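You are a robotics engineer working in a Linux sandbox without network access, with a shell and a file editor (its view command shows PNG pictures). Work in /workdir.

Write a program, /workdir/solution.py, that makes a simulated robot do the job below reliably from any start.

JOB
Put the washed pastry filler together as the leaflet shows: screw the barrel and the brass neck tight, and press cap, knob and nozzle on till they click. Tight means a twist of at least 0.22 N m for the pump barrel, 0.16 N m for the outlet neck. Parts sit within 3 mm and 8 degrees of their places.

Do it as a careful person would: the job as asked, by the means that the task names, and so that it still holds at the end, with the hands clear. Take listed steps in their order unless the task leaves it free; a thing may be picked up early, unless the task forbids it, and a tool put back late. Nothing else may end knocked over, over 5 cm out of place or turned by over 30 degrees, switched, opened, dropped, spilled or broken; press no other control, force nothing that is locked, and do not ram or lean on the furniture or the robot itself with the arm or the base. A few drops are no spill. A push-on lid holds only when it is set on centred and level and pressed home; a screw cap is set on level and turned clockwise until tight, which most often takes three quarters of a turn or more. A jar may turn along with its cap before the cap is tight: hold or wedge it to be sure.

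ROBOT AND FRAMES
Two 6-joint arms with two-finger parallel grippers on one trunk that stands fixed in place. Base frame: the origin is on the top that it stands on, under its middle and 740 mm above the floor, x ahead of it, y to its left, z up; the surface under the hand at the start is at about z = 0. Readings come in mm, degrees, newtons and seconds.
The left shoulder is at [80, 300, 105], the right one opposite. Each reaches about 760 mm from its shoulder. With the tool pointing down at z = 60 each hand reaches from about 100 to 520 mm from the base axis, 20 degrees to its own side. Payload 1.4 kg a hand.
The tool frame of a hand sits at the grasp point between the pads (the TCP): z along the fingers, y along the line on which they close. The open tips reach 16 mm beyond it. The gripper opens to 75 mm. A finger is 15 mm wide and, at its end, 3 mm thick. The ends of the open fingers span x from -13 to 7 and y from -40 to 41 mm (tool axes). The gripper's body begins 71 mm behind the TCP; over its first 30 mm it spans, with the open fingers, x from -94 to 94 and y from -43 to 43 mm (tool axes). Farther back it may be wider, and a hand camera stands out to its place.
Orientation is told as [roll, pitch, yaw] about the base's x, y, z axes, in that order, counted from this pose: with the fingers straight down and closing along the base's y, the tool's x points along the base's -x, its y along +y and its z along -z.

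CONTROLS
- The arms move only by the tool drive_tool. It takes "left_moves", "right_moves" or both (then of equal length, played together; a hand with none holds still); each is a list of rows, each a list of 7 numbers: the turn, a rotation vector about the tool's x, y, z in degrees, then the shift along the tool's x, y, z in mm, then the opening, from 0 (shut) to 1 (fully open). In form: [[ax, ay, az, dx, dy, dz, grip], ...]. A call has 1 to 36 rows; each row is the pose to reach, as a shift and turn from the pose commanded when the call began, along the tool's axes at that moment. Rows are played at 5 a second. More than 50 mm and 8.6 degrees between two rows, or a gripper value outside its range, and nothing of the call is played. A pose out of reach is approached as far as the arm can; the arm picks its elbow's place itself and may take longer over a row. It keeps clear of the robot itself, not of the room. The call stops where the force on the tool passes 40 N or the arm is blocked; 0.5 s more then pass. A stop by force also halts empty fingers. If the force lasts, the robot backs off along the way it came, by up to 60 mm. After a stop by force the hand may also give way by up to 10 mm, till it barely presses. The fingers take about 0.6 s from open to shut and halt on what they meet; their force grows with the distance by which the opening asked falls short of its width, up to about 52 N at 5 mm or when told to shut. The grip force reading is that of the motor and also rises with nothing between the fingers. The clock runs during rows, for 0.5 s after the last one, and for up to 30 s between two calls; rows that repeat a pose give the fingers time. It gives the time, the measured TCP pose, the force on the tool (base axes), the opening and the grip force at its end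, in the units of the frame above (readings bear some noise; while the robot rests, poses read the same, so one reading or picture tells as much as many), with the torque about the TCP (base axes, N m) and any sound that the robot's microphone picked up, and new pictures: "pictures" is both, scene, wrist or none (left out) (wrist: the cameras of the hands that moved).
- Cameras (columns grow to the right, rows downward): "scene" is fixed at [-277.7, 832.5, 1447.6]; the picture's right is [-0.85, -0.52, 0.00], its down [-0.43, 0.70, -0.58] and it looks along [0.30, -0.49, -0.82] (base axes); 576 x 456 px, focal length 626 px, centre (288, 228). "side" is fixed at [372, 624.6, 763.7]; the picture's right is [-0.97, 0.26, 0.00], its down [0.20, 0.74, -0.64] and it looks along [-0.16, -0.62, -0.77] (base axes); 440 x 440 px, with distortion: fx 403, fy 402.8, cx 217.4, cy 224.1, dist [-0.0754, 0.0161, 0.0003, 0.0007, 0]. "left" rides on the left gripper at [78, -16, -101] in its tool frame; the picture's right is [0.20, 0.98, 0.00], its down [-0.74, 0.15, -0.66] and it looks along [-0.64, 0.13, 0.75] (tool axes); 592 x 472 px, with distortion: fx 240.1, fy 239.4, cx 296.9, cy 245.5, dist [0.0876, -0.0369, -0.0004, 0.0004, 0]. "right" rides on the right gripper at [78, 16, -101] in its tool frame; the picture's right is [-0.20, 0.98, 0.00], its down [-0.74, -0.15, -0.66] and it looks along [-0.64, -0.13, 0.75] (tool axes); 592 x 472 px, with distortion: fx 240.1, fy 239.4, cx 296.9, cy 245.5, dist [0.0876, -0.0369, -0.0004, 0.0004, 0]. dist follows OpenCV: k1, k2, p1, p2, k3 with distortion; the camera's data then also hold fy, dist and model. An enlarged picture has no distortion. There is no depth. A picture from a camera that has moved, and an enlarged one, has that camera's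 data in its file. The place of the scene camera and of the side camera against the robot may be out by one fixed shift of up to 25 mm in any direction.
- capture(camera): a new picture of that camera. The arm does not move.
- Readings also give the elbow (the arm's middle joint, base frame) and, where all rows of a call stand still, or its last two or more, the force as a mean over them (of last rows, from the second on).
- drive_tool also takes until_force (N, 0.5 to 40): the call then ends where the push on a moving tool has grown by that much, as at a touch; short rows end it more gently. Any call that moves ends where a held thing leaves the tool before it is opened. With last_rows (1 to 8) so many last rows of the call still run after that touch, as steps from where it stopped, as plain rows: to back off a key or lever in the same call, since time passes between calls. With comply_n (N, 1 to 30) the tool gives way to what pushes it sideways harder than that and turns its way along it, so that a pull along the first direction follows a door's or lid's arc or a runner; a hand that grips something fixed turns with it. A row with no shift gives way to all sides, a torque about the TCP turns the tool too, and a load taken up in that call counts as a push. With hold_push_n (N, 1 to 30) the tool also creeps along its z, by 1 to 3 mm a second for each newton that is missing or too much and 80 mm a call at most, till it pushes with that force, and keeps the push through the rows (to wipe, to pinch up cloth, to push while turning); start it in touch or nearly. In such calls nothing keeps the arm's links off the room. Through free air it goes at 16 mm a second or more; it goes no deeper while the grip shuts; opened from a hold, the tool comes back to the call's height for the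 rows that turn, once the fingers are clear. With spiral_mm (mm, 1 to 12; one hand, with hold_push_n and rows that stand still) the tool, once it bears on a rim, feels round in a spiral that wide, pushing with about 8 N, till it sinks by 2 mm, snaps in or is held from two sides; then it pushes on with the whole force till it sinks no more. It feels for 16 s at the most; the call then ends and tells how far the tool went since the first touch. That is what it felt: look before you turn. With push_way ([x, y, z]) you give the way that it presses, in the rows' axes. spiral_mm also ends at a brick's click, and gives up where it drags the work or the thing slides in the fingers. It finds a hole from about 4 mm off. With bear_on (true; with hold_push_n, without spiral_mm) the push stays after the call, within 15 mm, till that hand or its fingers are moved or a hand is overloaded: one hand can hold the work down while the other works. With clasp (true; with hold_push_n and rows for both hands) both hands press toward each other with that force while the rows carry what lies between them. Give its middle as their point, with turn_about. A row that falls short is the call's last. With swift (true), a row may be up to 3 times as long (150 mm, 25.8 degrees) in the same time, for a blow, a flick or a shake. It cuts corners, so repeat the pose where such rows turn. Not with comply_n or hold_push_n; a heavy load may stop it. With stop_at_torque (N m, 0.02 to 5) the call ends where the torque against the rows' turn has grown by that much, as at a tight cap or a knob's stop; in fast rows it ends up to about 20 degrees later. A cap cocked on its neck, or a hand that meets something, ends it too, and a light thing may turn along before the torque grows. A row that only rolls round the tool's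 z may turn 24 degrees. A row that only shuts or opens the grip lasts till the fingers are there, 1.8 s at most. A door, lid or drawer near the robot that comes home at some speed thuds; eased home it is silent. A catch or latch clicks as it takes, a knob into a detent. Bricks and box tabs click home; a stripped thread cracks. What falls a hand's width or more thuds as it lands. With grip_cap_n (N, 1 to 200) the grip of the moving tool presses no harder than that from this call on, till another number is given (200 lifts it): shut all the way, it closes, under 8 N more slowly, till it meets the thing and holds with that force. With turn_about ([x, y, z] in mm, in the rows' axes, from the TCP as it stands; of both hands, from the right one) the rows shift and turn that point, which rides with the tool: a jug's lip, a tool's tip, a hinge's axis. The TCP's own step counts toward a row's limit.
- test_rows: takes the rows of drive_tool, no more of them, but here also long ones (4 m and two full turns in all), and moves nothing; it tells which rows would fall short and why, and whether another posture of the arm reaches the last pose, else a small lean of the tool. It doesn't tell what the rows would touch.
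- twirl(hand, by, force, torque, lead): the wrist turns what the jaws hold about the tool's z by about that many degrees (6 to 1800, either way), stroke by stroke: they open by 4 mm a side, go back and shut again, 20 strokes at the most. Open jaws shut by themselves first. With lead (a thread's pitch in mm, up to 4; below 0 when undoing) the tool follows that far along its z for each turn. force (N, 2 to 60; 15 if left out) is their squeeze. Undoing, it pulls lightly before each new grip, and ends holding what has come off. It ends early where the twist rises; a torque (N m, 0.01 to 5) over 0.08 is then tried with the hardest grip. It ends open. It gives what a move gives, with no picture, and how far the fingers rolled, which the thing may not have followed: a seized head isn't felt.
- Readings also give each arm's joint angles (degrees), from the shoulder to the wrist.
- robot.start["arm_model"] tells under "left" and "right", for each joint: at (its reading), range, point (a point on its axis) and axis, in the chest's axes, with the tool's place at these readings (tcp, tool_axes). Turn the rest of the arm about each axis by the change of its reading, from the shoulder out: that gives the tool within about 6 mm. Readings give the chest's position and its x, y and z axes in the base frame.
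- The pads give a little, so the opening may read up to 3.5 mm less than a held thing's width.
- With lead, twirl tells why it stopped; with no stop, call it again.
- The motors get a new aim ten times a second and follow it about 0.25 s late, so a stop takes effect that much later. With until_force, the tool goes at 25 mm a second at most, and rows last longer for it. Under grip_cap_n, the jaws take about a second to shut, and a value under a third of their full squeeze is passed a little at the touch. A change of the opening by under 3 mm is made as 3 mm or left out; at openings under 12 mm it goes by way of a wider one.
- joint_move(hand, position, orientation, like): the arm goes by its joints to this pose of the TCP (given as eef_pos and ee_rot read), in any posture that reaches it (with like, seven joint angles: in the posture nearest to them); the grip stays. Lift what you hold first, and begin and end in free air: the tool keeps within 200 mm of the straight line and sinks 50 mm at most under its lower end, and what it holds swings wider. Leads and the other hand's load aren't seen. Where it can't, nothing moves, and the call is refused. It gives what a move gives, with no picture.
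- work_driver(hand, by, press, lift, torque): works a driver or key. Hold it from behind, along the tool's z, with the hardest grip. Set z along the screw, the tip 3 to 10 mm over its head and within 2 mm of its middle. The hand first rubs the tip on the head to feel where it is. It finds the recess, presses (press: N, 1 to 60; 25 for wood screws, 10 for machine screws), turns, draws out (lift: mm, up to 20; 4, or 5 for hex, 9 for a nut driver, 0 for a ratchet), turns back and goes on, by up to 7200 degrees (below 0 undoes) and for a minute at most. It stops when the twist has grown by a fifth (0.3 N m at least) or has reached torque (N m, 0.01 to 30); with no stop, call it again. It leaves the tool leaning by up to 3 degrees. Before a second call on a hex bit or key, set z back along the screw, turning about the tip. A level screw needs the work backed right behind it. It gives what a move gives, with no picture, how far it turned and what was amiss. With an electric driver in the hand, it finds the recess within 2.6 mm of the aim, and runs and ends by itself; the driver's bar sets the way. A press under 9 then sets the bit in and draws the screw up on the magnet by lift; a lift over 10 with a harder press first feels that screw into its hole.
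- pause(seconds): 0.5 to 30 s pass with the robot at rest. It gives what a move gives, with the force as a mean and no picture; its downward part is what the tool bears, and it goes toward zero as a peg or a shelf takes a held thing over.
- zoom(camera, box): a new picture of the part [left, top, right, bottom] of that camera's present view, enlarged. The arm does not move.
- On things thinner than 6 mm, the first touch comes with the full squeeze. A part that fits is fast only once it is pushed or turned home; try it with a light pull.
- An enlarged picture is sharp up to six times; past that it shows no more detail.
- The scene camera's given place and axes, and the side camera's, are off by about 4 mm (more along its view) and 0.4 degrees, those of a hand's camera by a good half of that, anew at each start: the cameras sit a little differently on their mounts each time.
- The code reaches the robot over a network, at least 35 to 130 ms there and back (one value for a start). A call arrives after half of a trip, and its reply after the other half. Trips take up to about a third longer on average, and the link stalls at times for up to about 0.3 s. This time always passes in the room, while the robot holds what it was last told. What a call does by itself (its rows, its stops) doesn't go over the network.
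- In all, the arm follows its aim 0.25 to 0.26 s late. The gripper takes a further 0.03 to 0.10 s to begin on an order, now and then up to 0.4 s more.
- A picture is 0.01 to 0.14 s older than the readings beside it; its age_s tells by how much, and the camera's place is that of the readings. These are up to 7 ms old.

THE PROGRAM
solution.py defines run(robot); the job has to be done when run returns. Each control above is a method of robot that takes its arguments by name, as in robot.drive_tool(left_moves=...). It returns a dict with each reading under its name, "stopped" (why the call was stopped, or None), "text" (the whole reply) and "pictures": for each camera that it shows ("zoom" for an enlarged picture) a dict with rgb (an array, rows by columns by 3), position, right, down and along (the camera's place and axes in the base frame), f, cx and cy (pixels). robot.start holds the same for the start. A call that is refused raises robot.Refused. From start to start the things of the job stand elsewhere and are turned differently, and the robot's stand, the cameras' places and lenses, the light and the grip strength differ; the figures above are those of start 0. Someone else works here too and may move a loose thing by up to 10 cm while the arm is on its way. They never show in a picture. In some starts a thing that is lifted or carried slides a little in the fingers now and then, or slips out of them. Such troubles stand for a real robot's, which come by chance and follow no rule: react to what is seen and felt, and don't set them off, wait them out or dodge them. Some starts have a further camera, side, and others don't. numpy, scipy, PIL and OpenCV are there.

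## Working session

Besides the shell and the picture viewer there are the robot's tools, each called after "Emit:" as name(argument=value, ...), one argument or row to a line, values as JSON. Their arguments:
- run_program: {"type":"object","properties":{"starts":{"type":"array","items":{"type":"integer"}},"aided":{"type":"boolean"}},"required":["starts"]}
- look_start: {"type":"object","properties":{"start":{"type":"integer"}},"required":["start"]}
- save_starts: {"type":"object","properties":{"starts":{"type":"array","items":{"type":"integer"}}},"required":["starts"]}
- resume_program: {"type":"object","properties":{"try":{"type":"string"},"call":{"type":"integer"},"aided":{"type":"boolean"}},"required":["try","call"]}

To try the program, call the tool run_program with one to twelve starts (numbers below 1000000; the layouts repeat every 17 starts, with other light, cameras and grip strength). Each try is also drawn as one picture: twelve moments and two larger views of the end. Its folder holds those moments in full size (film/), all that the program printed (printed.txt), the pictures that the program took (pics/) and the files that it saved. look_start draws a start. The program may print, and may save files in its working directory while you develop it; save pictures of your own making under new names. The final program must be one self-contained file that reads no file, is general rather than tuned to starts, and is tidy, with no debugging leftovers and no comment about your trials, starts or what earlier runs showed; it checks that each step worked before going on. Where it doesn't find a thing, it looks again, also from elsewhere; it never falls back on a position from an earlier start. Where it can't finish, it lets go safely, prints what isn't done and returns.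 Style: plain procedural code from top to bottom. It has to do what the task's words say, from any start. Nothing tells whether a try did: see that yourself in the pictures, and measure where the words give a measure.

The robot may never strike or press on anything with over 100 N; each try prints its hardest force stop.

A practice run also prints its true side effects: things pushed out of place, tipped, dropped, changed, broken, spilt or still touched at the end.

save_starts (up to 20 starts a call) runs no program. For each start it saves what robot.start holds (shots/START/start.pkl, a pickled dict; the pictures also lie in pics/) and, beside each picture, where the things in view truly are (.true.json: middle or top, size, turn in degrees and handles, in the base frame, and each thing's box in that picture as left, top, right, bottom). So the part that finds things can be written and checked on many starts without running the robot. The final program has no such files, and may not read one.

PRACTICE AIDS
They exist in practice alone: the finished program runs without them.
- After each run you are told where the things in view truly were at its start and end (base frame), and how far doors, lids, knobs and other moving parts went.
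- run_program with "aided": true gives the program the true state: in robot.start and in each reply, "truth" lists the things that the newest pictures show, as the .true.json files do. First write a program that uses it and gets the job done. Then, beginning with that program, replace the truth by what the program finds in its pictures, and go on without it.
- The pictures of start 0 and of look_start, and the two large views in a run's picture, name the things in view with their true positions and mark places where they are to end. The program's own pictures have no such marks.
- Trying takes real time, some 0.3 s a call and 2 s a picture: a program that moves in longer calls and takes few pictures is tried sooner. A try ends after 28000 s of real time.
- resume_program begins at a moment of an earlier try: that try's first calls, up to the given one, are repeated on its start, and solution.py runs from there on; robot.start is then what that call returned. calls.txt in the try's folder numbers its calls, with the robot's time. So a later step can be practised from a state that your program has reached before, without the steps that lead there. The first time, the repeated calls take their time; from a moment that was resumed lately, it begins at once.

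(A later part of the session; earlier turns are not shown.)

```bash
        if stopped or length(miss) > 10:
            return False
        settle(arm)
        log('   reach', miss)  #DEV
        if length(miss * [1, 1, 0.6]) < within or arm.force[2] > force[2] + 12:
            break
    return length(miss) < 2 + within


def travel(w, arm, goal):
    """Takes the arm to a posture through free air, gently if it carries something. Says whether it got there."""
    way = joint_room(goal) > -1.5 and (route(w, arm, goal, 20) or route(w, arm, goal, 6))
    if not way:
        log('no route', arm.q, goal)  #DEV
        return False
    stopped = drive(w, arm, way, step=14 if arm.load else 40)['stopped']
    settle(arm, 1)
    return not stopped and length(arm.q - goal) < 8


def travel_to(w, arm, T):
    return travel(w, arm, joints_for(w, arm, T))


def parked(arm):
    return length(arm.q - PARK[arm.name]) <= 10


def park(w, arm):
    if not parked(arm) and not travel(w, arm, PARK[arm.name]):
        drive(w, arm, [arm.q - [0, 20, 0, 0, 0, 0], PARK[arm.name]])


def take_turn(w, arm):
    """Parks the other arm, so that this one has the table to itself."""
    park(w, other_arm(w, arm))


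def set_fingers(w, arm, gap, squeeze=200):
    drive(w, arm, [], grip=gap, rest=3, grip_cap_n=squeeze)


def open_fingers(w, arm, gap):
    """Opens the fingers. Tips that are wedged in a hole are drawn out first, so that they lift nothing along."""
    set_fingers(w, arm, gap)
    if arm.gap < gap - 5:
        log('WEDGED', arm.gap)  #DEV
        set_fingers(w, arm, arm.gap - 3, 5)
        lift(w, arm, 7)
        set_fingers(w, arm, gap)


def holds(arm, width):
    """Whether the shut fingers have something of this width between them."""
    return max(width - 6, 0.4 * width) < arm.gap < width + 3


E
cat > src/g_survey.py <<'E'
# ---------------------------------------------------------------- looking round

# The middle of the table in front of the robot, and the box of a hand camera's view that shows the fingertips.
AHEAD = (350, 0)
FINGER_BOX = (198, 140, 395, 297)
# A fixture stands flat on the table, so that its pose is unsure only along that and about the upright.
FLAT = (0.1, 0.05, 0.05)


def go_and_see(w, arm, target, distance, **wishes):
    """Takes the arm's camera to a view of the target. Says whether it got there."""
    take_turn(w, arm)
    return any(travel(w, arm, q) for q in islice(views_of(w, arm, target, distance, **wishes), 6))


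def enlarged(w, arm, target, half):
    """A picture that shows so many mm round the target."""
    at = carry(inverse(camera_pose(w, arm)), target)
    size = np.clip(half * arm.lens.focal[1] / at[2] * 2 / arm.lens.size[1], 0.2, 0.99) * arm.lens.size
    corner = np.clip(project(arm.lens, at)[0] - size / 2, 0, arm.lens.size - size)
    return picture(w, arm, np.r_[corner, corner + size])


def ways_to(pics, point):
    """The directions from a point to where the pictures were taken."""
    return [pic.pose[:3, 3] - point for pic in pics]


def look(w, arm, target, half):
    """An enlarged picture, by which the arm takes its bearings on the base, the boards and the fitted parts."""
    pic = enlarged(w, arm, target, half)
    base, doubt = follow(w, pic, w.base), w.P.copy()
    if base.in_view and not base.good:
        allow_bending(w, arm, 0.6)
        base = follow(w, pic, w.base, 0.42)
        log('  base?', base.match)  #DEV
        w.P = w.P if base.good else doubt
    w.base_missed = 0 if base.good else w.base_missed + (base.in_view and base.match < 0.17)
    marks = [thing for thing in placed(w) if thing.name in BOARDS or thing.fitted]
    pic.marks = base.good + sum(follow(w, pic, thing).good for thing in marks)
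    return pic


def first_glance(w, aside):
    """The rough pose of the base, or None, and the places of the boards, from pictures taken high over the table."""
    pics, boards = [], []
    for arm, side in zip(w.arms.values(), (1, -1)):
        if not parked(arm):
            drive(w, arm, [arm.q - [0, 15, 0, 0, 0, 0]])
        for swing, gap in ((-45, 24), (-10, 50), (25, 75)):
            drive(w, arm, [np.array([side * (swing + aside), -22, 102, 85 - aside / 2, 0, 0.0])], grip=gap)
            pics.append(picture(w, arm))
            follow_fingers(w, picture(w, arm, FINGER_BOX))
        drive(w, arm, [PARK[arm.name]])
    for score, T in guesses(w, w.things['pump board'], pics, [AHEAD], 700):
        if score > 0.3 and len(boards) < 2 and all(length(T[:3, 3] - other) > 220 for other in boards):
            boards.append(T[:3, 3])
    centre, radius = (np.mean(boards, 0), 160) if len(boards) == 2 else (AHEAD, 600)
    bases = guesses(w, w.base, pics, [centre], radius)
    return bases[0][1] if bases else None, boards


def overlook(w, arm, near, avoid=()):
    """A picture of a place from high above it, or None."""
    return enlarged(w, arm, near, 190) if go_and_see(w, arm, near, 320, floor=150, avoid=avoid) else None


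def suppose(w, thing, pic, near):
    """How well the base or a board fits the picture near a point, and its pose there. Nothing is learnt from it."""
    kept = thing.T, w.P.copy()
    found = find(w, thing, [pic], [near], 140, 0.2) if pic else 0, thing.T
    thing.T, w.P = kept
    return found


def pin_down(w, arm, thing, near, moved=np.inf):
    """Finds the base or a board near a point, and sets the arm's bearings by it. Says whether it was found.

    If it was known, it is placed anew only where it has moved by so many mm or degrees."""
    pics = []
    for least in (0.53, 0.45, 0.35):
        pic = overlook(w, arm, near, ways_to(pics, near))
        score, T = suppose(w, thing, pic, near)
        log('pin', arm.name, thing.name, score)  #DEV
        if score > least:
            if thing.T is None or length(unscrew(inverse(thing.T) @ flat(T))) > moved:
                put(w, thing, flat(T), [30, 30, *FLAT, 8])
            if follow(w, pic, thing, 0.3, start=inverse(pic.pose) @ T).good:
                return True
        if pic:
            pics.append(pic)
    return False


def keep_room_for_leaflet(w, base):
    """Keeps the arms out of the room behind the base until the leaflet has been seen there."""
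    behind = flat(base) @ turn(2, 180 * (base[:2, 1] @ base[:2, 3] < 0))
    put(w, w.things['leaflet'], behind @ shift(0, LEAFLET, 0))


def find_fixtures(w, aside):
    """Finds the base and the boards afresh, with the first glance turned aside. Says whether all were found."""
    for name in (*GROUNDS, 'leaflet'):
        put(w, w.things[name], None)
    base, places = first_glance(w, aside)
    if base is None:
        return False
    near, boards, scores = base[:3, 3], [w.things[name] for name in BOARDS], np.zeros((2, 2))
    keep_room_for_leaflet(w, base)
    for arm in sorted(w.arms.values(), key=lambda arm: length(arm.foot[:3, 3] - near)):
        if not pin_down(w, arm, w.base, near + 30 * UP):
            return False
        keep_room_for_leaflet(w, w.base.T)
    # The boards look much alike, so they are told apart by the pairing that fits best.
    for i, place in enumerate(places):
        pic = overlook(w, nearest_arm(w, place - near), place)
        scores[i] = [max(suppose(w, board, pic, place)[0], 0.35) for board in boards]
    log('boards', scores)  #DEV
    for board, place in zip(boards if np.trace(scores) > np.trace(scores[::-1]) else boards[::-1], places):
        pin_down(w, nearest_arm(w, place - near), board, place)
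    return all(board.T is not None for board in boards)


def find_base_again(w):
    """Looks for the base round where it stood, after pictures that should have shown it there did not."""
    along, near, w.base_missed = w.base.T[:3, 0], middle_of(w, w.base), 0
    pin_down(w, nearest_arm(w, near), w.base, near, 12)
    w.base.T = w.base.T @ turn(2, 180 * (along @ w.base.T[:3, 0] < 0))
    log('base again', w.base.T[:3, 3], w.base.T[:3, 0], TRUE.get('base'))  #DEV


def table_spots(w, along=700, ahead=375, behind=425):
    """Spots within reach on the table: so far to either side of the base, toward the wall and toward the robot."""
    spots = np.stack(np.meshgrid(np.arange(-along, along + 1, 50), np.arange(-behind, ahead + 1, 50), 20), -1)
    spots = carry(w.base.T, spots.reshape(-1, 3))
    return spots[[length(spot - nearest_arm(w, spot).foot[:3, 3]) < 750 for spot in spots]]


def scan(w, spots):
    """Pictures that show each of the spots about three times, taken by the nearer arm."""
    spots = spots[room_round(w, spots[:, None] + 8 * UP, np.zeros(1))[:, 0] > 0]
    pics, need = [], np.full(len(spots), 3.0)
    near = np.exp(-(length(spots[:, None] - spots) / 130) ** 2)
    for arm in w.arms.values():
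        mine = np.array([nearest_arm(w, spot) is arm for spot in spots])
        for _ in range(8):
            wish = near @ (need * mine) ** 2
            if wish.max(initial=0) < 2.5:
                break
            target = spots[wish.argmax()]
            if go_and_see(w, arm, target, 320, floor=150, avoid=ways_to(pics[-2:], target)):
                pic = look(w, arm, target, 190)
                need -= shows(pic, blockers_of(w, pic), spots) & (length(spots - pic.pose[:3, 3]) < 550)
                pic.from_base = inverse(w.base.T) @ pic.pose
                pics.append(pic)
            need = np.maximum(need - 0.4 * near[wish.argmax()], 0)
    for pic in pics:
        pic.pose = w.base.T @ pic.from_base
    return pics


def survey(w):
    """Finds the leaflet, and the loose parts round the base and the boards."""
    pics = [pic for pic in scan(w, table_spots(w, 450, 200, 200)) if pic.marks]
    dump(w, pics)  #DEV
    leaflet = w.things['leaflet']
    poses = leaflet.T @ shift([0, -45, 45, -90, 90], 0, 0)
    if not best_of(w, leaflet, poses, pics, [18, 12, *FLAT, 2], 0.3):
        keep_room_for_leaflet(w, w.base.T)
    for thing in w.things.values():
        if thing.name not in FIXTURES:
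            find(w, thing, pics, table_spots(w, 450, 200, 250), 50, 0.3)
            log(thing.name, true_error(w, thing))  #DEV


def close_looks(w, point, distance, half, slants, avoid=()):
    """Pictures of a place from several sides, if possible from other directions than those to avoid."""
    arm, pics = nearest_arm(w, point), []
    for slant in slants:
        if go_and_see(w, arm, point, distance, slant=slant, avoid=[*avoid, *ways_to(pics, point)]):
            pics.append(look(w, arm, point, half))
    return pics


def look_alikes(thing):
    """The pose of a thing, and those that are easily taken for it."""
    if thing.kind == 'cage':
        return [thing.T @ turn(2, spin) for spin in (0, 45, 90, 135)]
    if thing.kind in ('knob', 'cap', 'collar', 'neck'):
        return [thing.T, upside_down(thing.body, thing.T)]
    return [thing.T]


def examine(w, thing, likely=()):
    """Finds out from close by exactly how a loose thing lies, with likely poses in mind. Says whether it is there."""
    body, point = thing.body, middle_of(w, thing)
    poses = [thing.T, at_rest(w, body, point), *likely]
    pics = close_looks(w, point, 170 + body.size, 70 + body.size, (15, 45), thing.seen_from)
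    thing.seen_from = ways_to(pics, point)
    if pics and find(w, thing, pics, [point], 30):
        poses += look_alikes(thing)
    if not best_of(w, thing, poses, pics, [3, 3, 3, 7, 7, 15], 0.35):
        log('inspect', thing.name, point, 0)  #DEV
        for i, pic in enumerate(pics): snap(w, pic, thing.name + '_i%d' % i)  #DEV
        return False
    if thing.kind == 'barrel': log('ribs', ribs(pics, thing.T))  #DEV
    if thing.kind == 'barrel' and ribs(pics, thing.T) < 0:
        put(w, thing, upside_down(body, thing.T), [1.2, 1.2, 1.2, 3, 3, 6])
    log('inspect', thing.name, point, true_error(w, thing))  #DEV
    for i, pic in enumerate(pics): snap(w, pic, thing.name + '_i%d' % i)  #DEV
    # It can't reach into the ground or the wall.
    corners = carry(thing.T, body.skin)
    lowest = corners[corners[:, 2].argmin()]
    sunk = np.clip(ground_at(w, lowest) - lowest[2], 0, 4) * (thing.kind != 'ball')
    beyond = np.clip(-before_wall(w, corners).min(), 0, 6)
    thing.T = pose(at=sunk * UP - beyond * w.base.T[:3, 1]) @ thing.T
    return True


def locate(w, thing):
    """Finds out how a loose thing lies; searches in wider and wider rings if it is gone. Says whether it was found."""
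    point = middle_of(w, w.base if thing.T is None else thing)
    if thing.T is not None and examine(w, thing):
        return True
    spots = table_spots(w)
    away = length((spots - point)[:, :2])
    for near, far in ((0, 170), (140, 400), (370, 2000), (0, 400)):
        ring, found = spots[(away >= near) & (away < far)], False
        pics = scan(w, ring) if len(ring) else []
        log('search', thing.name, near, far, len(pics), TRUE.get(thing.name))  #DEV
        dump(w, pics, 'search%d' % DEV.n)  #DEV
        while pics and not found and len(thing.not_at) < 3 and find(w, thing, pics, ring, 40, 0.3):
            place = middle_of(w, thing)
            found = examine(w, thing)
            thing.not_at.append(place)
        thing.not_at = []
        if found:
            return True
    return False


E
cat > src/h_plan.py <<'E'
# ---------------------------------------------------------------- the leaflet's steps

# The part, what takes it and where along the base; the heights of its lower end as it meets that, is let go
# and is home; how far the hand may lean, how hard it squeezes, and what makes the part fast.
STEP_FIELDS = ('name', 'on', 'x', 'entry', 'release', 'home', 'lean', 'squeeze', 'finish')
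STEPS = [Bag(**dict(zip(STEP_FIELDS, row))) for row in (
    ('ball', 'base', IN, 53, 53, 19, 35, 15, 'set'),
    ('ball 2', 'base', OUT, 53, 53, 19, 35, 15, 'set'),
    ('cage', 'base', IN, 50, 32, 21, 60, 200, 'set'),
    ('gasket', 'base', PUMP, 50, 51, 34, 25, 5, 'sweep'),
    ('barrel', 'base', PUMP, 50, 45, 38.5, 60, 200, 'screw'),
    ('neck', 'base', OUT, 50, 45, 39.5, 60, 200, 'screw'),
    ('piston', 'barrel', PUMP, 113.5, 40, 39, 60, 200, 'set'),
    ('cap', 'piston', PUMP, 144, 104, 104, 50, 200, 'press'),
    ('knob', 'piston', PUMP, 153.5, 141.5, 141.5, 60, 200, 'press'),
    ('nozzle', 'neck', OUT, 84.5, 73, 72.5, 60, 200, 'press'),
    ('collar', 'nozzle', OUT, 127.5, 74.5, 72.5, 50, 20, 'set'),
    ('hopper', 'base', IN, 50, 40, 39, 45, 200, 'set'),
    ('cover', 'hopper', IN, 127, 121.5, 121, 50, 200, 'set'))]


def seat_pose(w, step, height):
    """The pose of a step's part with its lower end at this height over the table, in line with what takes it."""
    at = carry(w.base.T, [step.x, 0, height])
    if step.on != 'base':
        under = w.things[step.on]
        T = place_of(w, under)
        at = T[:3, 3] + T[:3, 2] * min(height - T[2, 3], under.body.high[2])
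    return pose(w.base.T[:3, :3], [at[0], at[1], height])


def off_seat(w, thing, step):
    """How far the lower end of a part is from the axis of its seat."""
    return length((place_of(w, thing) - seat_pose(w, step, 0))[:2, 3])


def hovers(step):
    """The heights at which a part stops over its seat to be lined up. The hopper passes over the cage's stem first."""
    return step.entry + np.array((37, 21, 4) if step.name == 'hopper' else (20, 4))


# ---------------------------------------------------------------- choosing grips

# The widths of the cage's flat stem.
STEM_FACES, STEM_EDGES = 4, 13
# Where the fingers may pinch each kind: heights along its axis, the width there, the stretch that has
# this width, how far the pinch lies off the axis, and whether the part can be fitted in that grip.
PINCHES = {
    'ball': [([8], 16, (8, 8), 0, True)],
    'cage': [([38, 32, 26], STEM_EDGES, (20, 46), 0, True), ([9], 24, (0, 16), 0, False)],
    'gasket': [([2.6, 3.3, 4], 39, (0, 5), 0, True)],
    'barrel': [([62, 50], 40, (0, 75), 0, True), ([35, 15], 40, (0, 75), 0, False)],
    'neck': [([23], 32, (11, 33), 0, True), ([40], 16, (33, 45), 0, False), ([4], 24, (0, 11), 0, False)],
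    'piston': [([92, 86], 10, (14, 113), 0, True), ([65, 35], 10, (14, 113), 0, False), ([7], 29, (0, 14), 0, False)],
    'cap': [([8], 49, (0, 16), 0, True)],
    'knob': [([13], 32, (6, 20), 0, True)],
    'nozzle': [([12, 16], 23, (0, 20), 0, True)],
    'collar': [([7], 54, (0, 13), 0, True)],
    'hopper': [([77], 3.3, (44, 88), side * 36.2, True) for side in (1, -1)],
    'cover': [([21], 18, (10, 29), 0, True)],
}
# The kinds that may also be pinched from end to end, and the tilts at which those lie that are thicker at one end.
ENDWISE = ('cage', 'neck', 'knob', 'nozzle')
LYING = {'cage': 98, 'piston': 95, 'nozzle': 101}
# What is tried: leans of the hand from a part's axis, spins about that, how much wider than the part the fingers
# open, and how far a part may lean as it is set down.
LEANS = np.array([0, 10, 20, 30, 37, 44, 51, 58, 66, 90, 114, 122, 129, 136, 143, 150, 165])
SPINS, FINE_SPINS = np.arange(0, 360, 15), np.arange(0, 360, 3)
SPARES = (17, 7)
SLANTS = (0, -12, 12)
# The corners of the hand that may come lowest.
HAND_CORNERS = [(x, y, z) for x, z in ((7, 16), (-98, -50), (98, -95)) for y in (-3, 3)]


def pad_places(kind, final):
    """How far beyond the tool's point a pinch may lie, each with what it costs to hold so near the fingertips."""
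    if kind == 'gasket':
        return {14: 0}
    if kind == 'cage' and final:
        return {3: 0, 7: 0, 11: 0, 13.5: 0, 15.5: 0}
    if kind == 'barrel' and not final:
        return {3: 0, 7: 0, 11: 0, 13.5: 30, 16: 60}
    return {3: 0, 7: 0, 11: 0, 13.5: 30}


def grips_of(arm, thing):
    """All grips on a thing, as poses G of the tool in its frame, apart from the spin about its axis."""
    body, out = thing.body, []
    for heights, width, (low, high), aside, final in PINCHES[thing.kind]:
        places, balls = pad_places(thing.kind, final), hand_balls(arm, width + 3 + 2 * bool(aside))
        for height, lean, ahead in product(heights, np.r_[-LEANS[:0:-1], LEANS, 180], places):
            G = shift(0, aside, height) @ turn(1, lean + 180) @ shift(1, 0, -ahead)
            x, _, z = carry(inverse(G), np.outer(np.arange(low, high + 0.5), UP)).T
            on_pads = ((z < 16) & (z > -12) & (x < 7) & (x > np.interp(z, (-12, 16), (-29, -4.4)))).sum()
            if (distance_to(body, carry(G, balls[:, :3])) > balls[:, 3] - 0.5).all():
                cost = 60 / (on_pads + 4) + 0.25 * ahead + 0.03 * abs(height - body.middle[2]) + places[ahead]
                out.append((G, width, lean, cost, final))
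    if thing.kind in ENDWISE:
        for lean, ahead in product((-90, 90), (5, 9, 12)):
            G = pose(at=body.middle) @ turn(1, lean + 180) @ turn(2, 90) @ shift(1, 0, -ahead)
            out.append((G, body.high[2], lean, 12 + ahead, False))
    return Bag(**dict(zip(('G', 'width', 'lean', 'cost', 'final'), map(np.array, zip(*out)))))


def batches(items):
    """The items in lots that are small enough to be reckoned with at once."""
    return np.array_split(items, len(items) // 500 + 1) if len(items) else []


def cheapest(costs):
    return np.unravel_index(costs.argmin(), costs.shape)


def grip_costs(w, arm, T, G, opening, rise, spins=SPINS, slack=0):
    """The cost of each grip at each spin on a thing at T; endless where the arm can't take it and then rise so far.

    Slack eases the margins, for a grip that came out a little off the planned one."""
    tools = (T @ turn(2, spins)) @ G[:, None]
    costs = np.full(tools.shape[:2], np.inf)
    grip, spin = np.nonzero(carry(tools, HAND_CORNERS)[..., 2].min(-1) > -slack)
    q = joints_for(w, arm, tools[grip, spin])
    ok = joint_room(q) > 2 - slack
    grip, spin, q = grip[ok], spin[ok], q[ok]
    tools = tools[grip, spin]
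    risen = joints_for(w, arm, shift(0, 0, np.broadcast_to(rise, len(G))[grip]) @ tools)
    room = np.minimum(joint_room(q), joint_room(risen) + 1 + slack)
    for lot in batches(np.nonzero(room > 2 - slack)[0]):
        gaps = clearance(w, arm, q[lot], opening[grip[lot]])
        cost = np.interp(gaps, (-2, 0.8, 2, 5, 20), (130, 12, 5, 2, 0.4)) + 25 / np.maximum(room[lot], 0.5)
        cost = cost + 0.03 * np.abs(q[lot, 4]) + 0.01 * np.abs(q[lot, 5])
        cost += 0.06 * np.maximum(length(tools[lot, :2, 3] - arm.foot[:2, 3]) - 420, 0)
        costs[grip[lot], spin[lot]] = np.where(gaps > 0.8 - slack, cost, np.inf)
    return costs


def raised(tool, height):
    """The tool moved up as steeply as it can be while the open fingers slide off what lies between them."""
    closing = tool[..., :3, 1]
    return pose(at=height * unit(UP - closing * closing[..., 2:])) @ tool


def approach_costs(w, arm, tools, opening):
    """For each pose of the tool, the cost of what the open fingers pass closely on their way down to it."""
    balls = hand_balls(arm, opening)[:, :2 * len(FINGER_BALLS)]
    centres = np.concatenate([carry(raised(tools, height), balls[..., :3]) for height in (8, 18, 30)], 1)
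    gaps = room_round(w, centres, np.tile(balls[0, :, 3], 3)).min(1)
    return np.where(gaps > -0.7, np.interp(gaps, (-0.7, 1, 3), (60, 8, 0)), np.inf)


def pick_costs(w, arm, thing, grips, spins):
    """The costs of taking a thing where it lies, by how far the fingers open, grip and spin, and those spins."""
    spins = spins + np.degrees(np.arctan2(thing.T[2, 1], thing.T[2, 0]))
    costs = np.array([grip_costs(w, arm, thing.T, grips.G, grips.width + spare, 45, spins, 1.5) + 30 / spare
                      for spare in SPARES])
    for lot in batches(np.argwhere(np.isfinite(costs))):
        spare, grip, spin = lot.T
        tools = thing.T @ turn(2, spins[spin]) @ grips.G[grip]
        costs[spare, grip, spin] += approach_costs(w, arm, tools, grips.width[grip] + np.take(SPARES, spare))
    if thing.kind == 'barrel' and abs(thing.T[2, 2]) < 0.5:
        # It rolls off at a touch, so the fingers had better open wide.
        costs[1] += 12
    if thing.kind == 'cage':
        # Its stem is held best by its faces.
        costs += 6 * np.abs(np.sin(np.radians(spins)))
    return costs + grips.cost[:, None] + 25 * np.abs((thing.T @ turn(2, spins))[:, 2, 1]), spins


def rest_costs(w, arm, rest, G, width, slack=0):
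    """The costs of setting a thing down, by how far it leans as it is let go, grip and spin."""
    out = []
    for slant in SLANTS:
        T = shift(0, 0, abs(slant) / 6) @ rest.T
        out.append(grip_costs(w, arm, T, G @ turn(1, slant), width + 14, 45, rest.spins, slack) + abs(slant))
    return np.array(out)


def seat_costs(w, arm, thing, step, G, width, spins=SPINS, slack=0):
    """The cost of fitting the part with each grip at each spin."""
    lean = angle_between(-G[:, :3, 2], UP)
    costs = np.full((len(G), len(spins)), np.inf)
    ok = lean < step.lean + 3 * slack
    rise = np.maximum(hovers(step)[0] - step.release, thing.body.high[2] + 18 - G[ok, 2, 3])
    costs[ok] = grip_costs(w, arm, seat_pose(w, step, step.release), G[ok], width[ok] + 10, rise, spins, slack)
    return costs + 0.12 * lean[:, None]


def free_spots(w, thing, count):
    """Places on the bare table with room round them, among the fixtures that stand on it."""
    corners = [carry(other.T, other.body.skin)[:, :2] for other in placed(w) if other.name in FIXTURES]
    sides = ConvexHull(np.concatenate(corners)).equations
    spots = grid_round(AHEAD, 10, 20, 30).reshape(-1, 3)
    spots = spots[((spots[:, :2] @ sides[:, :2].T + sides[:, 2]).max(1) < -20) & (spots[:, 0] > 110)]
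    room = np.full(len(spots), 90.0)
    for other in standing(w):
        if other is not thing:
            room = np.minimum(room, distance_to(other.body, carry(inverse(place_of(w, other)), spots)))
    wish, out = room - 0.04 * length(spots - w.base.T[:3, 3]), []
    for _ in range(count):
        best = wish.argmax()
        if room[best] > thing.body.size + 12:
            out.append(spots[best])
        wish -= 60 * np.exp(-(length(spots - spots[best]) / 80) ** 2)
    return out


def onward_costs(w, thing, step, grips, taking):
    """For each arm and grip, the cost of fitting the part right away and the least cost by way of setting it down.

    Also returns where it may be set down; such rests are tried only as far as the costs of taking it call for them."""
    arms, rests = w.arms.values(), []
    direct = np.array([seat_costs(w, arm, thing, step, grips.G, grips.width).min(1) for arm in arms])
    onward = direct = np.where(grips.final, direct, np.inf)
    lying = turn(2, np.arange(0, 360, 45)) @ turn(1, LYING.get(thing.kind, 90))
    for turns, spins, count, enough in (([np.eye(4)], SPINS, 8, 45), (lying, np.array([0, 180]), 5, 55)):
        if (taking + onward).min() <= enough:
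            break
        for spot, rot in product(free_spots(w, thing, count), turns):
            rest = Bag(T=at_rest(w, thing.body, spot, rot), spins=spins)
            rest.costs = np.array([rest_costs(w, arm, rest, grips.G, grips.width).min(2) for arm in arms])
            rests.append(rest)
        for _ in range(3):
            for rest in rests:
                rest.value = (rest.costs[:, 0] + grips.cost + onward).min() + 20 + 5 * len(thing.tried)
            onward = np.min([direct] + [rest.costs.min(1) + rest.value for rest in rests], 0)
    return direct, onward, rests


def plan_grip(w, thing, step):
    """The best arm and grip to take a thing with, and where it may be set down for a better grip; or None."""
    arms = list(w.arms.values())
    grips = grips_of(arms[0], thing)
    repeats = np.zeros((2, len(grips.lean)))
    for name, lean in thing.tried:
        repeats[HANDS.index(name)] += np.abs(grips.lean - lean) < 10
    for spins in (SPINS, FINE_SPINS):
        picks = [pick_costs(w, arm, thing, grips, spins) for arm in arms]
        taking = np.array([costs.min((0, 2)) for costs, _ in picks]) + 5 * repeats ** 2
        if taking.min() < 35:
            break
    if np.isinf(taking).all():
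        log('plan', thing.name, 'none')  #DEV
        return None
    # Once it is in the hand, it no longer stands in the way.
    kept, thing.T = thing.T, None
    direct, onward, rests = onward_costs(w, thing, step, grips, taking)
    thing.T = kept
    hand, grip = best = cheapest(taking + onward)
    log('plan', thing.name, arms[hand].name, 'lean', grips.lean[grip], 'G', grips.G[grip][:3, 3], 'first', taking[best], 'last', direct[best], 'onward', onward[best], len(rests))  #DEV
    if np.isinf(taking[best] + onward[best]):
        return None
    costs, spins = picks[hand]
    spare, spin = cheapest(costs[:, grip])
    thing.tried.append((arms[hand].name, grips.lean[grip]))
    for rest in rests:
        rest.spins = rest.spins - spins[spin]
    return Bag(arm=arms[hand], G=turn(2, spins[spin]) @ grips.G[grip], width=grips.width[grip],
               opening=grips.width[grip] + SPARES[spare], direct=direct[best] <= onward[best], rests=rests)


def plan_stroke(w, thing, T, rise):
    """The arm and the grip with which a part at T is best turned, and the degrees of a stroke; or None."""
    kept, thing.T = thing.T, None
    best, best_cost = None, np.inf
    for arm in w.arms.values():
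        grips = grips_of(arm, thing)
        ok = grips.final & (np.abs(grips.lean) < 40)
        G, width = grips.G[ok], grips.width[ok]
        turning = grip_costs(w, arm, T, G, width + 12, 0)
        taking = grip_costs(w, arm, T, G, width + 12, rise) + (grips.cost + 0.2 * np.abs(grips.lean))[ok, None]
        for count in range(1, 11):
            costs = np.max([np.roll(turning, k, -1) for k in range(count + 1)], 0) + taking + 70 / count
            if costs.min() < best_cost:
                (grip, spin), best_cost = cheapest(costs), costs.min()
                best = Bag(arm=arm, G=turn(2, SPINS[spin]) @ G[grip], width=width[grip], stroke=15 * count)
    thing.T = kept
    return best


E
cat > src/i_handle.py <<'E'
# ---------------------------------------------------------------- taking and setting down

# Ways in which a part may move between the pads: how far it falls, swings, and spins about its own axis.
SLIDES = [(0, 0, 0), (6, 0, 0), (12, 0, 0), (18, 0, 0), (25, 0, 0), (4, -15, 0), (4, 15, 0), (8, -35, 0), (8, 35, 0)]
STEM_TWISTS = [(0, 0, -17), (0, 0, 17), (0, 0, 90)]


def slid_pose(w, pic, thing):
    """Where a held part sits if the picture clearly shows that it has moved between the pads; else None."""
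    tool, blockers, marks = tool_pose(w, thing.holder), blockers_of(w, pic, thing), []
    for fall, swing, spin in SLIDES + STEM_TWISTS * (thing.kind == 'cage'):
        slid = pose(at=8 * UP - fall * tool[2, :3] * [1, 0, 1]) @ turn(1, swing) @ shift(0, 0, -8)
        T = slid @ thing.T @ turn(2, spin)
        doubt = about_pads(T, [2.5, 0.7, 2.5, 1.5, 5, 1.5])
        found = fit(pic, thing.body, thing.colour, inverse(pic.pose) @ tool @ T, doubt, blockers)
        marks.append((found.match * min(found.share / 0.6, 1), T @ screw(found.step)))
        if marks[0][0] > 0.66:
            return None
    log('  slid?', np.array([mark for mark, _ in marks]))  #DEV
    mark, T = max(marks, key=lambda pair: pair[0])
    return T if mark > max(marks[0][0] + 0.06, 0.3) else None


def look_in_hand(w, arm, target):
    """Looks how the part sits in the fingers, and where the hand is."""
    thing = arm.load
    pic = look(w, arm, target, thing.body.size + 40)
    T = None if thing.kind == 'ball' else slid_pose(w, pic, thing)
    if T is not None:
        log('SLID', unscrew(T @ inverse(thing.T)))  #DEV
        put(w, thing, T, [1.5, 0.5, 1.5, 1.5, 3, 1.5], holder=arm)
    for spread in ([0.5, 0.1, 0.5, 0.3, 1.5, 0.3], [4, 1, 4, 3, 15, 3]):
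        unsettle(w, thing, spread)
        if seen(w, pic, thing):
            break


def still_there(w, arm, thing):
    """Looks whether a thing lies where it is believed to, and takes the hand's bearings on it."""
    pic = look(w, arm, middle_of(w, thing), thing.body.size + 30)
    if seen(w, pic, thing):
        return True
    allow_bending(w, arm, 0.6)
    return seen(w, pic, thing, 0.38)


def come_down(w, arm, thing, G):
    """Brings the open fingers down round a thing by sight. Says whether they got there."""
    there = False
    clear = travel_to(w, arm, raised(thing.T @ G, 45))
    for heights in ((45, 20), (5, 0)) if clear else ():
        there = still_there(w, arm, thing)
        if there:
            clear = all(reach(w, arm, raised(thing.T @ G, z), 1.1 + z / 30, until_force=22) for z in heights)
        if not (there and clear):
            slide(w, arm, raised(thing.T @ G, 45))
            break
    if not clear:
        # A grip that was blocked counts twice as tried.
        thing.tried.append(thing.tried[-1])
    return there and clear


def straighten(w, arm, step):
    """Sets a held part upright that has caught askew in its seat, so that it doesn't bind as it is lifted."""
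    T = place_of(w, arm.load)
    if off_seat(w, arm.load, step) < 15 and T[2, 2] > 0.8 and T[2, 3] > step.home:
        upright = screw([0, 0, 0, *np.degrees(np.cross(T[:3, 2], UP))]) @ T
        log('  straighten', T[:3, 3], T[:3, 2])  #DEV
        goal = pose(upright[:3, :3], seat_pose(w, step, T[2, 3] + 5)[:3, 3])
        reach(w, arm, goal @ inverse(arm.load.T), 1.5, 2)


def pick(w, thing, plan, step):
    """Takes a thing and lifts it. Says whether it is in the hand."""
    arm, G, width = plan.arm, plan.G, plan.width
    take_turn(w, arm)
    set_fingers(w, arm, plan.opening)
    if not come_down(w, arm, thing, G):
        return False
    off = unscrew(inverse(thing.T @ G) @ tool_pose(w, arm))
    log('  close', thing.name, off)  #DEV
    set_fingers(w, arm, 0, step.squeeze)
    by_stem = thing.kind == 'cage' and width == STEM_EDGES
    if by_stem:
        # The flat stem turns between the fingers until they hold its faces or its edges.
        width, spin = (STEM_FACES, 0) if arm.gap < 7 else (STEM_EDGES, 90)
        G = turn(2, spin - np.degrees(np.arctan2(-G[0, 1], G[1, 1]))) @ G
    log('  gap', arm.gap, width)  #DEV
    if holds(arm, width):
        put(w, thing, inverse(G @ screw(off * [1, 0, 1, 0, 1, 0])), [2, 0.5, 2, 2, 5, 2], holder=arm)
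        arm.load, arm.width, arm.pinch, thing.seen_from = thing, width, G[2, 3], []
        arm.empty = 0.4 * (STEM_FACES if by_stem else width)
        straighten(w, arm, step)
    else:
        set_fingers(w, arm, plan.opening)
    slide(w, arm, raised(tool_pose(w, arm), 45))
    allow_bending(w, arm)
    if arm.load:
        look_in_hand(w, arm, middle_of(w, thing))
    return bool(arm.load)


def draw_back(w, arm, spare, height):
    """Opens the fingers by so much more than what they held, and draws the hand up."""
    open_fingers(w, arm, arm.width + spare)
    allow_bending(w, arm)
    slide(w, arm, raised(tool_pose(w, arm), height))


def let_go(w, arm, spare, height):
    put(w, arm.load, place_of(w, arm.load), [1.5, 1.5, 2, 4, 4, 4])
    arm.load = None
    draw_back(w, arm, spare, height)


def lower(w, arm, goal):
    """Takes the tool straight over or under the goal, until the held part rests on the ground, and lets go."""
    points = carry(goal @ arm.load.T, arm.load.body.skin)
    tips = carry(goal, [(x, y * arm.gap / 2, 16) for x in (-4.4, 7) for y in (-1, 1)])
    depth = min(points[:, 2].min(), tips[:, 2].min() - 1) - ground_at(w, points.mean(0))
    reach(w, arm, shift(0, 0, 8 - depth) @ goal, until_force=22)
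    slide(w, arm, shift(0, 0, -1 - depth) @ goal, step=3, until_force=15)
    let_go(w, arm, 14, 45)


def set_down(w, arm, rests):
    """Stands or lays the held part at the best of these rests. Says whether it could reach one."""
    thing, G = arm.load, inverse(arm.load.T)
    costs = [rest_costs(w, arm, rest, G[None], np.array([arm.width]), 2.5)[:, 0] + rest.value for rest in rests]
    for i in np.argsort([cost.min() for cost in costs])[:4]:
        slant, spin = cheapest(costs[i])
        T = shift(0, 0, abs(SLANTS[slant]) / 6) @ rests[i].T @ turn(2, rests[i].spins[spin])
        lean = turn(1, SLANTS[slant])
        log('  set down', T[:3, 3], SLANTS[slant], costs[i].min())  #DEV
        if np.isfinite(costs[i].min()) and travel_to(w, arm, shift(0, 0, 45) @ T @ G @ lean):
            look_in_hand(w, arm, middle_of(w, thing))
            lower(w, arm, T @ inverse(thing.T) @ lean)
            thing.T = T
            return True
    return False


def put_back(w, arm, T):
    """Sets the held part on a free spot, upright or tilted as it lay at T; failing that, at T or where it is."""
    thing = arm.load
    turns = [np.eye(4), *(turn(2, np.arange(0, 360, 45)) @ pose(T[:3, :3]))]
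    rests = [Bag(T=at_rest(w, thing.body, spot, rot), spins=SPINS, value=0)
             for spot, rot in product(free_spots(w, thing, 6), turns)]
    if not set_down(w, arm, rests):
        goal = T @ inverse(thing.T)
        lower(w, arm, goal if travel_to(w, arm, shift(0, 0, 45) @ goal) else tool_pose(w, arm))


E
cat > src/j_fit.py <<'E'
# ---------------------------------------------------------------- fitting

# The twist in N m that counts as tight: the 0.22 that is asked at most, and room for friction in the reading.
FIRM_TWIST = 0.6


def push(w, arm, tool, force):
    """Lets the pads, held up at a pose of the tool, push straight down with a force."""
    q = joints_for(w, arm, tool)
    frames = chain(q + joint_errors(w, arm, q))
    at, down = carry(frames[-1], 6 * UP), -force * foot_pose(w, arm)[2, :3]
    torques = [sign * np.cross(at - frame[:3, 3], down) @ frame[:3, axis] / 1000
               for frame, (axis, sign) in zip(frames, JOINT_AXES)]
    give = (GIVE + np.maximum(w.x[arm.slots][SAG], 0)) * torques
    return drive(w, arm, [np.clip(goal + give, LOW, HIGH) for goal in in_reach(w, arm, [tool])], rest=2)


def press(w, arm, tool):
    """Pushes the gripped part down harder and harder until it clicks, and eases off."""
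    clicks = w.clicks
    for force in (10, 18, 25, 32, 38):
        stopped = push(w, arm, tool, force)['stopped']
        log('  press', force, arm.force, tool_pose(w, arm)[:3, 3] - tool[:3, 3])  #DEV
        if w.clicks > clicks or stopped or arm.force[2] > 30:
            break
    push(w, arm, tool, 0)


def holding(w, arm, step, spin, height):
    """The pose of the tool that puts the held part in line with its seat, with its lower end at this height."""
    return seat_pose(w, step, height) @ turn(2, spin) @ inverse(arm.load.T)


def bring(w, arm, step):
    """Carries the held part over its seat. Returns the spin at which it is to go in, or None."""
    thing = arm.load
    costs = seat_costs(w, arm, thing, step, inverse(thing.T)[None], np.array([arm.width]), FINE_SPINS, 2.5)[0]
    for i in np.argsort(costs)[:24:6]:
        if np.isfinite(costs[i]) and travel_to(w, arm, holding(w, arm, step, FINE_SPINS[i], hovers(step)[0])):
            return FINE_SPINS[i]
    return None


def line_up(w, arm, step, spin, heights):
    """Brings the held part just over its seat by sight."""
    for height in heights:
        reach(w, arm, holding(w, arm, step, spin, height), 1.5, until_force=22)
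        look_in_hand(w, arm, seat_pose(w, step, step.entry)[:3, 3])
        log('  over seat', unscrew(inverse(seat_pose(w, step, height) @ turn(2, spin)) @ place_of(w, arm.load)))  #DEV
        if height > heights[-1] and off_seat(w, arm.load, step) > 2:
            reach(w, arm, holding(w, arm, step, spin, height), 1.2, until_force=22)
    reach(w, arm, holding(w, arm, step, spin, step.entry + 2), 0.7)


def guide(w, arm, tool, offsets, **options):
    """Leads the tool through these offsets from a pose."""
    drive(w, arm, in_reach(w, arm, pose(at=offsets) @ tool), **options)


def past_rim(w, arm, step):
    """Looks whether the held part has passed the rim of its seat, allowing for an arm that is held up by it."""
    forget_play(w, arm, 0.45)
    look_in_hand(w, arm, seat_pose(w, step, step.entry)[:3, 3])
    depth = step.entry - place_of(w, arm.load)[2, 3]
    log('  depth', depth, arm.force, w.x[arm.slots][PLAY])  #DEV
    forget_play(w, arm)
    return depth > 2.7


def feel_in(w, arm, step, spin):
    """Lowers the held part past the rim of its seat; if it catches, pushes it, then circles. Says whether it is in."""
    rim, down = holding(w, arm, step, spin, step.entry), np.outer(np.linspace(0, -7, 5), UP)
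    guide(w, arm, rim, down)
    if past_rim(w, arm, step):
        return True
    push(w, arm, shift(0, 0, -3) @ rim, 9)
    if past_rim(w, arm, step):
        return True
    radii = np.r_[0, np.linspace(1, 4, 20), 2, 0]
    spiral = [(r * np.cos(1.05 * i), r * np.sin(1.05 * i), -2.3) for i, r in enumerate(radii)]
    guide(w, arm, rim, np.r_[spiral, down[2:]])
    return past_rim(w, arm, step)


def enter(w, arm, step, spin):
    """Lines the held part up and lowers it into its seat, in a few goes. Says whether it went in."""
    for heights, bending in ((hovers(step), 0.25), (hovers(step)[-1:], 0.5)) * 2:
        allow_bending(w, arm, bending)
        line_up(w, arm, step, spin, heights)
        checkpoint(w, step, 'held %d' % spin)  #DEV
        slid_to_tips = inverse(arm.load.T)[2, 3] > arm.pinch + 18
        if slid_to_tips or w.base_missed > 1:
            break
        if step.release >= step.entry or feel_in(w, arm, step, spin):
            way = np.r_[np.arange(0, step.entry - 8 - step.release, 4)[:0:-1], 0]
            guide(w, arm, holding(w, arm, step, spin, step.release), np.outer(way, UP), until_force=16)
            log('  down', place_of(w, arm.load)[2, 3], arm.force)  #DEV
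            if place_of(w, arm.load)[2, 3] < step.release + 14:
                return True
    return False


def take_as_seated(w, thing, step, spin=0):
    """Believes a part to be in its seat, until that is checked."""
    height = step.release if step.finish == 'screw' and not thing.fast else step.home
    spread = [1.5, 1.5, 3, 10, 10, 5] if step.finish == 'sweep' else [0.5, 0.5, 2.5, 1, 1, 5]
    put(w, thing, inverse(w.base.T) @ seat_pose(w, step, height) @ turn(2, spin), spread, fitted=True)


def insert(w, arm, step, spin):
    """Puts the held part into its seat, presses it on if it has to click, and lets go. Keeps it if it won't go in."""
    thing, clicks, stages = arm.load, w.clicks, [step]
    if step.name == 'cap':
        # It has to find the rod first, and then the rim of the barrel.
        stages = [Bag(**dict(vars(step), release=136)), Bag(**dict(vars(step), on='barrel', entry=113.5))]
    if not all(enter(w, arm, stage, spin) for stage in stages):
        slide(w, arm, holding(w, arm, step, spin, hovers(step)[0]))
        return
    if step.finish == 'press' and w.clicks == clicks:
        press(w, arm, holding(w, arm, stages[-1], spin, step.release))
    let_go(w, arm, 10, max(25, thing.body.high[2] + 18 - inverse(thing.T)[2, 3]))
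    take_as_seated(w, thing, step, spin)
    thing.fast = step.finish == 'press' and w.clicks > clicks


def tighten(w, plan, seat):
    """Turns the part between the open fingers clockwise, stroke by stroke. Says whether it came to bear a firm twist.

    The strokes are quick until the twist grows; the next one goes in small steps and reads the twist at each."""
    arm, snug, tight = plan.arm, False, False

    def postures(angles, height=0):
        return in_reach(w, arm, shift(0, 0, height) @ seat @ turn(2, -angles) @ plan.G)

    for _ in range(2200 // plan.stroke):
        set_fingers(w, arm, 0)
        if not holds(arm, plan.width):
            set_fingers(w, arm, plan.width + 12)
            break
        if snug:
            angles = np.arange(5, min(plan.stroke, 45) + 1, 5)
            twists = (drive(w, arm, [q])[arm.name + '_ft_torque'][2] for q in postures(angles, -1.5))
            tight, snug = any(twist > FIRM_TWIST for twist in twists), False
        else:
            angles = np.arange(7.5, plan.stroke + 1, 7.5)
            snug = bool(drive(w, arm, postures(angles, -1.5), stop_at_torque=0.1)['stopped'])
        log('  turn', snug, tight, arm.gap, arm.force, np.array(DEV.last[arm.name + '_ft_torque']), arm.aim - arm.q)  #DEV
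        set_fingers(w, arm, plan.width + 12)
        done = angles[np.argmin([length(q - arm.q) for q in postures(angles)] or 0)]
        drive(w, arm, postures(np.r_[np.arange(done, 0, -7.5), 0]))
        settle(arm)
        if tight:
            break
    return tight


def sweep_rim(w, plan, seat):
    """Closes the fingertips just over the rim from several sides, which tips in a ring that has caught on it."""
    for angle in np.linspace(0, min(plan.stroke, 135), 4):
        for height in (6, 0):
            reach(w, plan.arm, shift(0, 0, height) @ seat @ turn(2, -angle) @ plan.G, 1.2, 2, until_force=22)
        set_fingers(w, plan.arm, plan.width - 5, 8)
        open_fingers(w, plan.arm, plan.width + 12)
        lift(w, plan.arm, 6)


def make_fast(w, thing, step):
    """Comes from above to a part that is in its seat, and screws, presses or sweeps it home."""
    level = step.entry if step.finish == 'sweep' else step.home
    rise = 56 if step.finish == 'screw' else 40
    plan = plan_stroke(w, thing, seat_pose(w, step, level), rise)
    if not plan:
        return
    arm = plan.arm
    log('stroke', arm.name, angle_between(-plan.G[:3, 2], UP), plan.stroke, plan.G[:3, 3])  #DEV
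    take_turn(w, arm)
    set_fingers(w, arm, plan.width + 12)
    if not travel_to(w, arm, seat_pose(w, step, level + rise) @ plan.G):
        return
    for heights in ((rise, 20), (0,)):
        seen(w, look(w, arm, middle_of(w, thing), 70), thing)
        there = all(reach(w, arm, seat_pose(w, step, level + z) @ plan.G, 0.9 + z / 20, until_force=22)
                    for z in heights)
        if not there:
            break
    checkpoint(w, step, 'fast')  #DEV
    seat, thing.fast = seat_pose(w, step, level), there
    if there and step.finish == 'screw':
        thing.fast = tighten(w, plan, seat)
    elif there and step.finish == 'sweep':
        sweep_rim(w, plan, seat)
    elif there:
        set_fingers(w, arm, 0, step.squeeze)
        press(w, arm, seat @ plan.G)
        set_fingers(w, arm, plan.width + 12)
    lift(w, arm, rise)
    take_as_seated(w, thing, step)


# ---------------------------------------------------------------- checking

# From how far off the upright a part in its seat is looked at; those that lie deep in a hole need steep views.
CHECK_SLANTS = {'ball': (0, 5, 10), 'gasket': (28, 20, 35)}


def ball_shows(w, pic, step):
    """Whether a ball covers the dark bore in the middle of a valve seat."""
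    points = grid_round((step.x, 0), 22, 1, 8).reshape(-1, 3)
    radius = length(points[:, :2] - (step.x, 0))
    light = sample(pic.lab, project(pic.lens, carry(inverse(pic.pose) @ w.base.T, points))[0])[:, 0]
    log('  ball', light[radius < 3].mean() / np.median(light[(radius > 5.5) & (radius < 8)]), pic.marks)  #DEV
    return light[radius < 3].mean() > 0.9 * np.median(light[(radius > 5.5) & (radius < 8)])


def askew(w, step):
    """Poses in which a part may have caught on its way into its seat."""
    leans = [np.eye(4), *(turn(2, np.arange(0, 360, 60)) @ turn(1, 15))]
    return [seat_pose(w, step, height) @ lean for height in np.arange(step.entry + 2, step.home, -10) for lean in leans]


def stands_in_seat(w, thing, step):
    """Whether a part is upright in its seat, though perhaps not yet home."""
    T = place_of(w, thing)
    upright, deep = angle_between(T[:3, 2], UP) < 7, T[2, 3] < min(step.entry - 1, step.home + 12)
    return upright and deep and off_seat(w, thing, step) < 4


def shows_in_seat(w, thing, step):
    """Looks from up to three sides whether a part is in its seat."""
    point = middle_of(w, thing)
    for slant in CHECK_SLANTS.get(thing.kind, (40, 25, 55)):
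        for pic in close_looks(w, point, 170, 70, [slant]):
            if thing.kind == 'ball':
                if not w.base_missed and ball_shows(w, pic, step):
                    return True
            elif seen(w, pic, thing, 0.45 if thing.kind == 'gasket' else 0.27) and stands_in_seat(w, thing, step):
                log('  true', place_of(w, thing)[2, 3], TRUE.get(thing.kind), TRUE.get(thing.kind, {}).get('foot_top_z'))  #DEV
                return True
    return False


def is_home(w, thing, step):
    """Checks a part that was put into its seat. If it isn't in there, it counts as loose again."""
    if shows_in_seat(w, thing, step):
        height = place_of(w, thing)[2, 3]
    elif step.finish == 'sweep' and not thing.fast:
        # It may have caught on the rim, so that gets swept first.
        take_as_seated(w, thing, step)
        return False
    else:
        log('LOOSE')  #DEV
        believed = at_rest(w, thing.body, middle_of(w, thing)) if thing.kind == 'ball' else place_of(w, thing)
        put(w, thing, believed)
        if thing.kind == 'ball' or not examine(w, thing, askew(w, step)):
            thing.T, thing.fast = believed, False
            return False
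        if not stands_in_seat(w, thing, step):
            thing.fast = False
            return False
        height = thing.T[2, 3]
        take_as_seated(w, thing, step)
    if step.finish == 'sweep':
        # A gasket that lies flat in its hole can only be on the floor of it.
        return True
    return height < step.home + 3.2 and (thing.fast or step.finish == 'set')


# ---------------------------------------------------------------- the job

def fetch(w, thing, step):
    """Takes a loose part and fits it, or sets it down where it can be taken with a better grip."""
    plan, lay = plan_grip(w, thing, step), thing.T
    if not plan or not pick(w, thing, plan, step):
        return
    arm = plan.arm
    spin = bring(w, arm, step) if plan.direct else None
    if spin is None:
        set_down(w, arm, plan.rests)
    else:
        insert(w, arm, step, spin)
    if arm.load:
        put_back(w, arm, lay)


def do_step(w, step):
    """Fits one part and checks it, and tries again where something goes amiss. Says whether it is home."""
    thing = w.things[step.name]
    for _ in range(10):
        checkpoint(w, step)  #DEV
        if w.base_missed > 1:
            find_base_again(w)
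        try:
            if thing.fitted:
                make_fast(w, thing, step)
            elif not locate(w, thing):
                return False
            elif stands_in_seat(w, thing, step) or (step.finish == 'sweep' and off_seat(w, thing, step) < 6):
                take_as_seated(w, thing, step)
            else:
                fetch(w, thing, step)
        except Slipped as slip:
            print(f'The {thing.kind} slipped out of the fingers; looking for it.')
            log('SLIPPED')  #DEV
            arm = slip.args[0]
            open_fingers(w, arm, arm.width + 10)
            slide(w, arm, raised(tool_pose(w, arm), 30))
            if off_seat(w, thing, step) < 20:
                take_as_seated(w, thing, step)
        if thing.fitted and is_home(w, thing, step):
            return True
    return False


def stand_clear(w):
    """Sets down what is still held and parks both arms."""
    for arm in w.arms.values():
        if arm.load:
            with suppress(Slipped):
                lift(w, arm, 45)
                put_back(w, arm, at_rest(w, arm.load.body, middle_of(w, arm.load)))
    for arm in w.arms.values():
        take_turn(w, arm)


def run(robot):
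    """Does the steps in their order. Where one fails, the arms stand clear and take it up afresh, twice at most."""
    robot = Spy(robot)  #DEV
    w, todo, surveyed = new_world(robot), list(STEPS), False
    for aside in (0, 14, 7):
        try:
            # From the second glance on, the base alone will do.
            if not surveyed and (find_fixtures(w, aside) or (aside and w.base.T is not None)):
                survey(w)
                surveyed = True
            while surveyed and todo and do_step(w, todo[0]):
                log('DONE', todo[0].name)  #DEV
                todo.pop(0)
        except Exception as trouble:
            print('Broke off:', repr(trouble))
            import traceback; log('EXCEPTION', traceback.format_exc())  #DEV
        with suppress(robot.Refused):
            stand_clear(w)
        if not todo:
            break
    log('END', len(todo))  #DEV
    print('Not fitted: ' + ', '.join(step.name for step in todo) if todo else 'The pastry filler is assembled.')
E
python3 build.py final; cp solution.py /tmp/final1.py; awk 'length>120 {print FILENAME": "FNR": "length}' solution.py; export OMP_NUM_THREADS=1 OPENBLAS_NUM_THREADS=1; (timeout 560 python3 dev/replay.py 038_start107 /tmp/final1.py 2>&1 | tail -5) & timeout 560 python3 dev/replay.py 038_start111 /tmp/final1.py 2>&1 | tail -5; wait
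```

```text
2262 lines
038_start111 DIFFERS (228, 'drive_tool', 'right_moves', 9, (11, 7), (19, 7)) worst 9
The cage slipped out of the fingers; looking for it.
The gasket slipped out of the fingers; looking for it.
038_start107 DIFFERS (682, 'drive_tool', 'left_moves', np.float64(0.5286697860186393), (9, 7), (9, 7)) worst 0.5286697860186393
```

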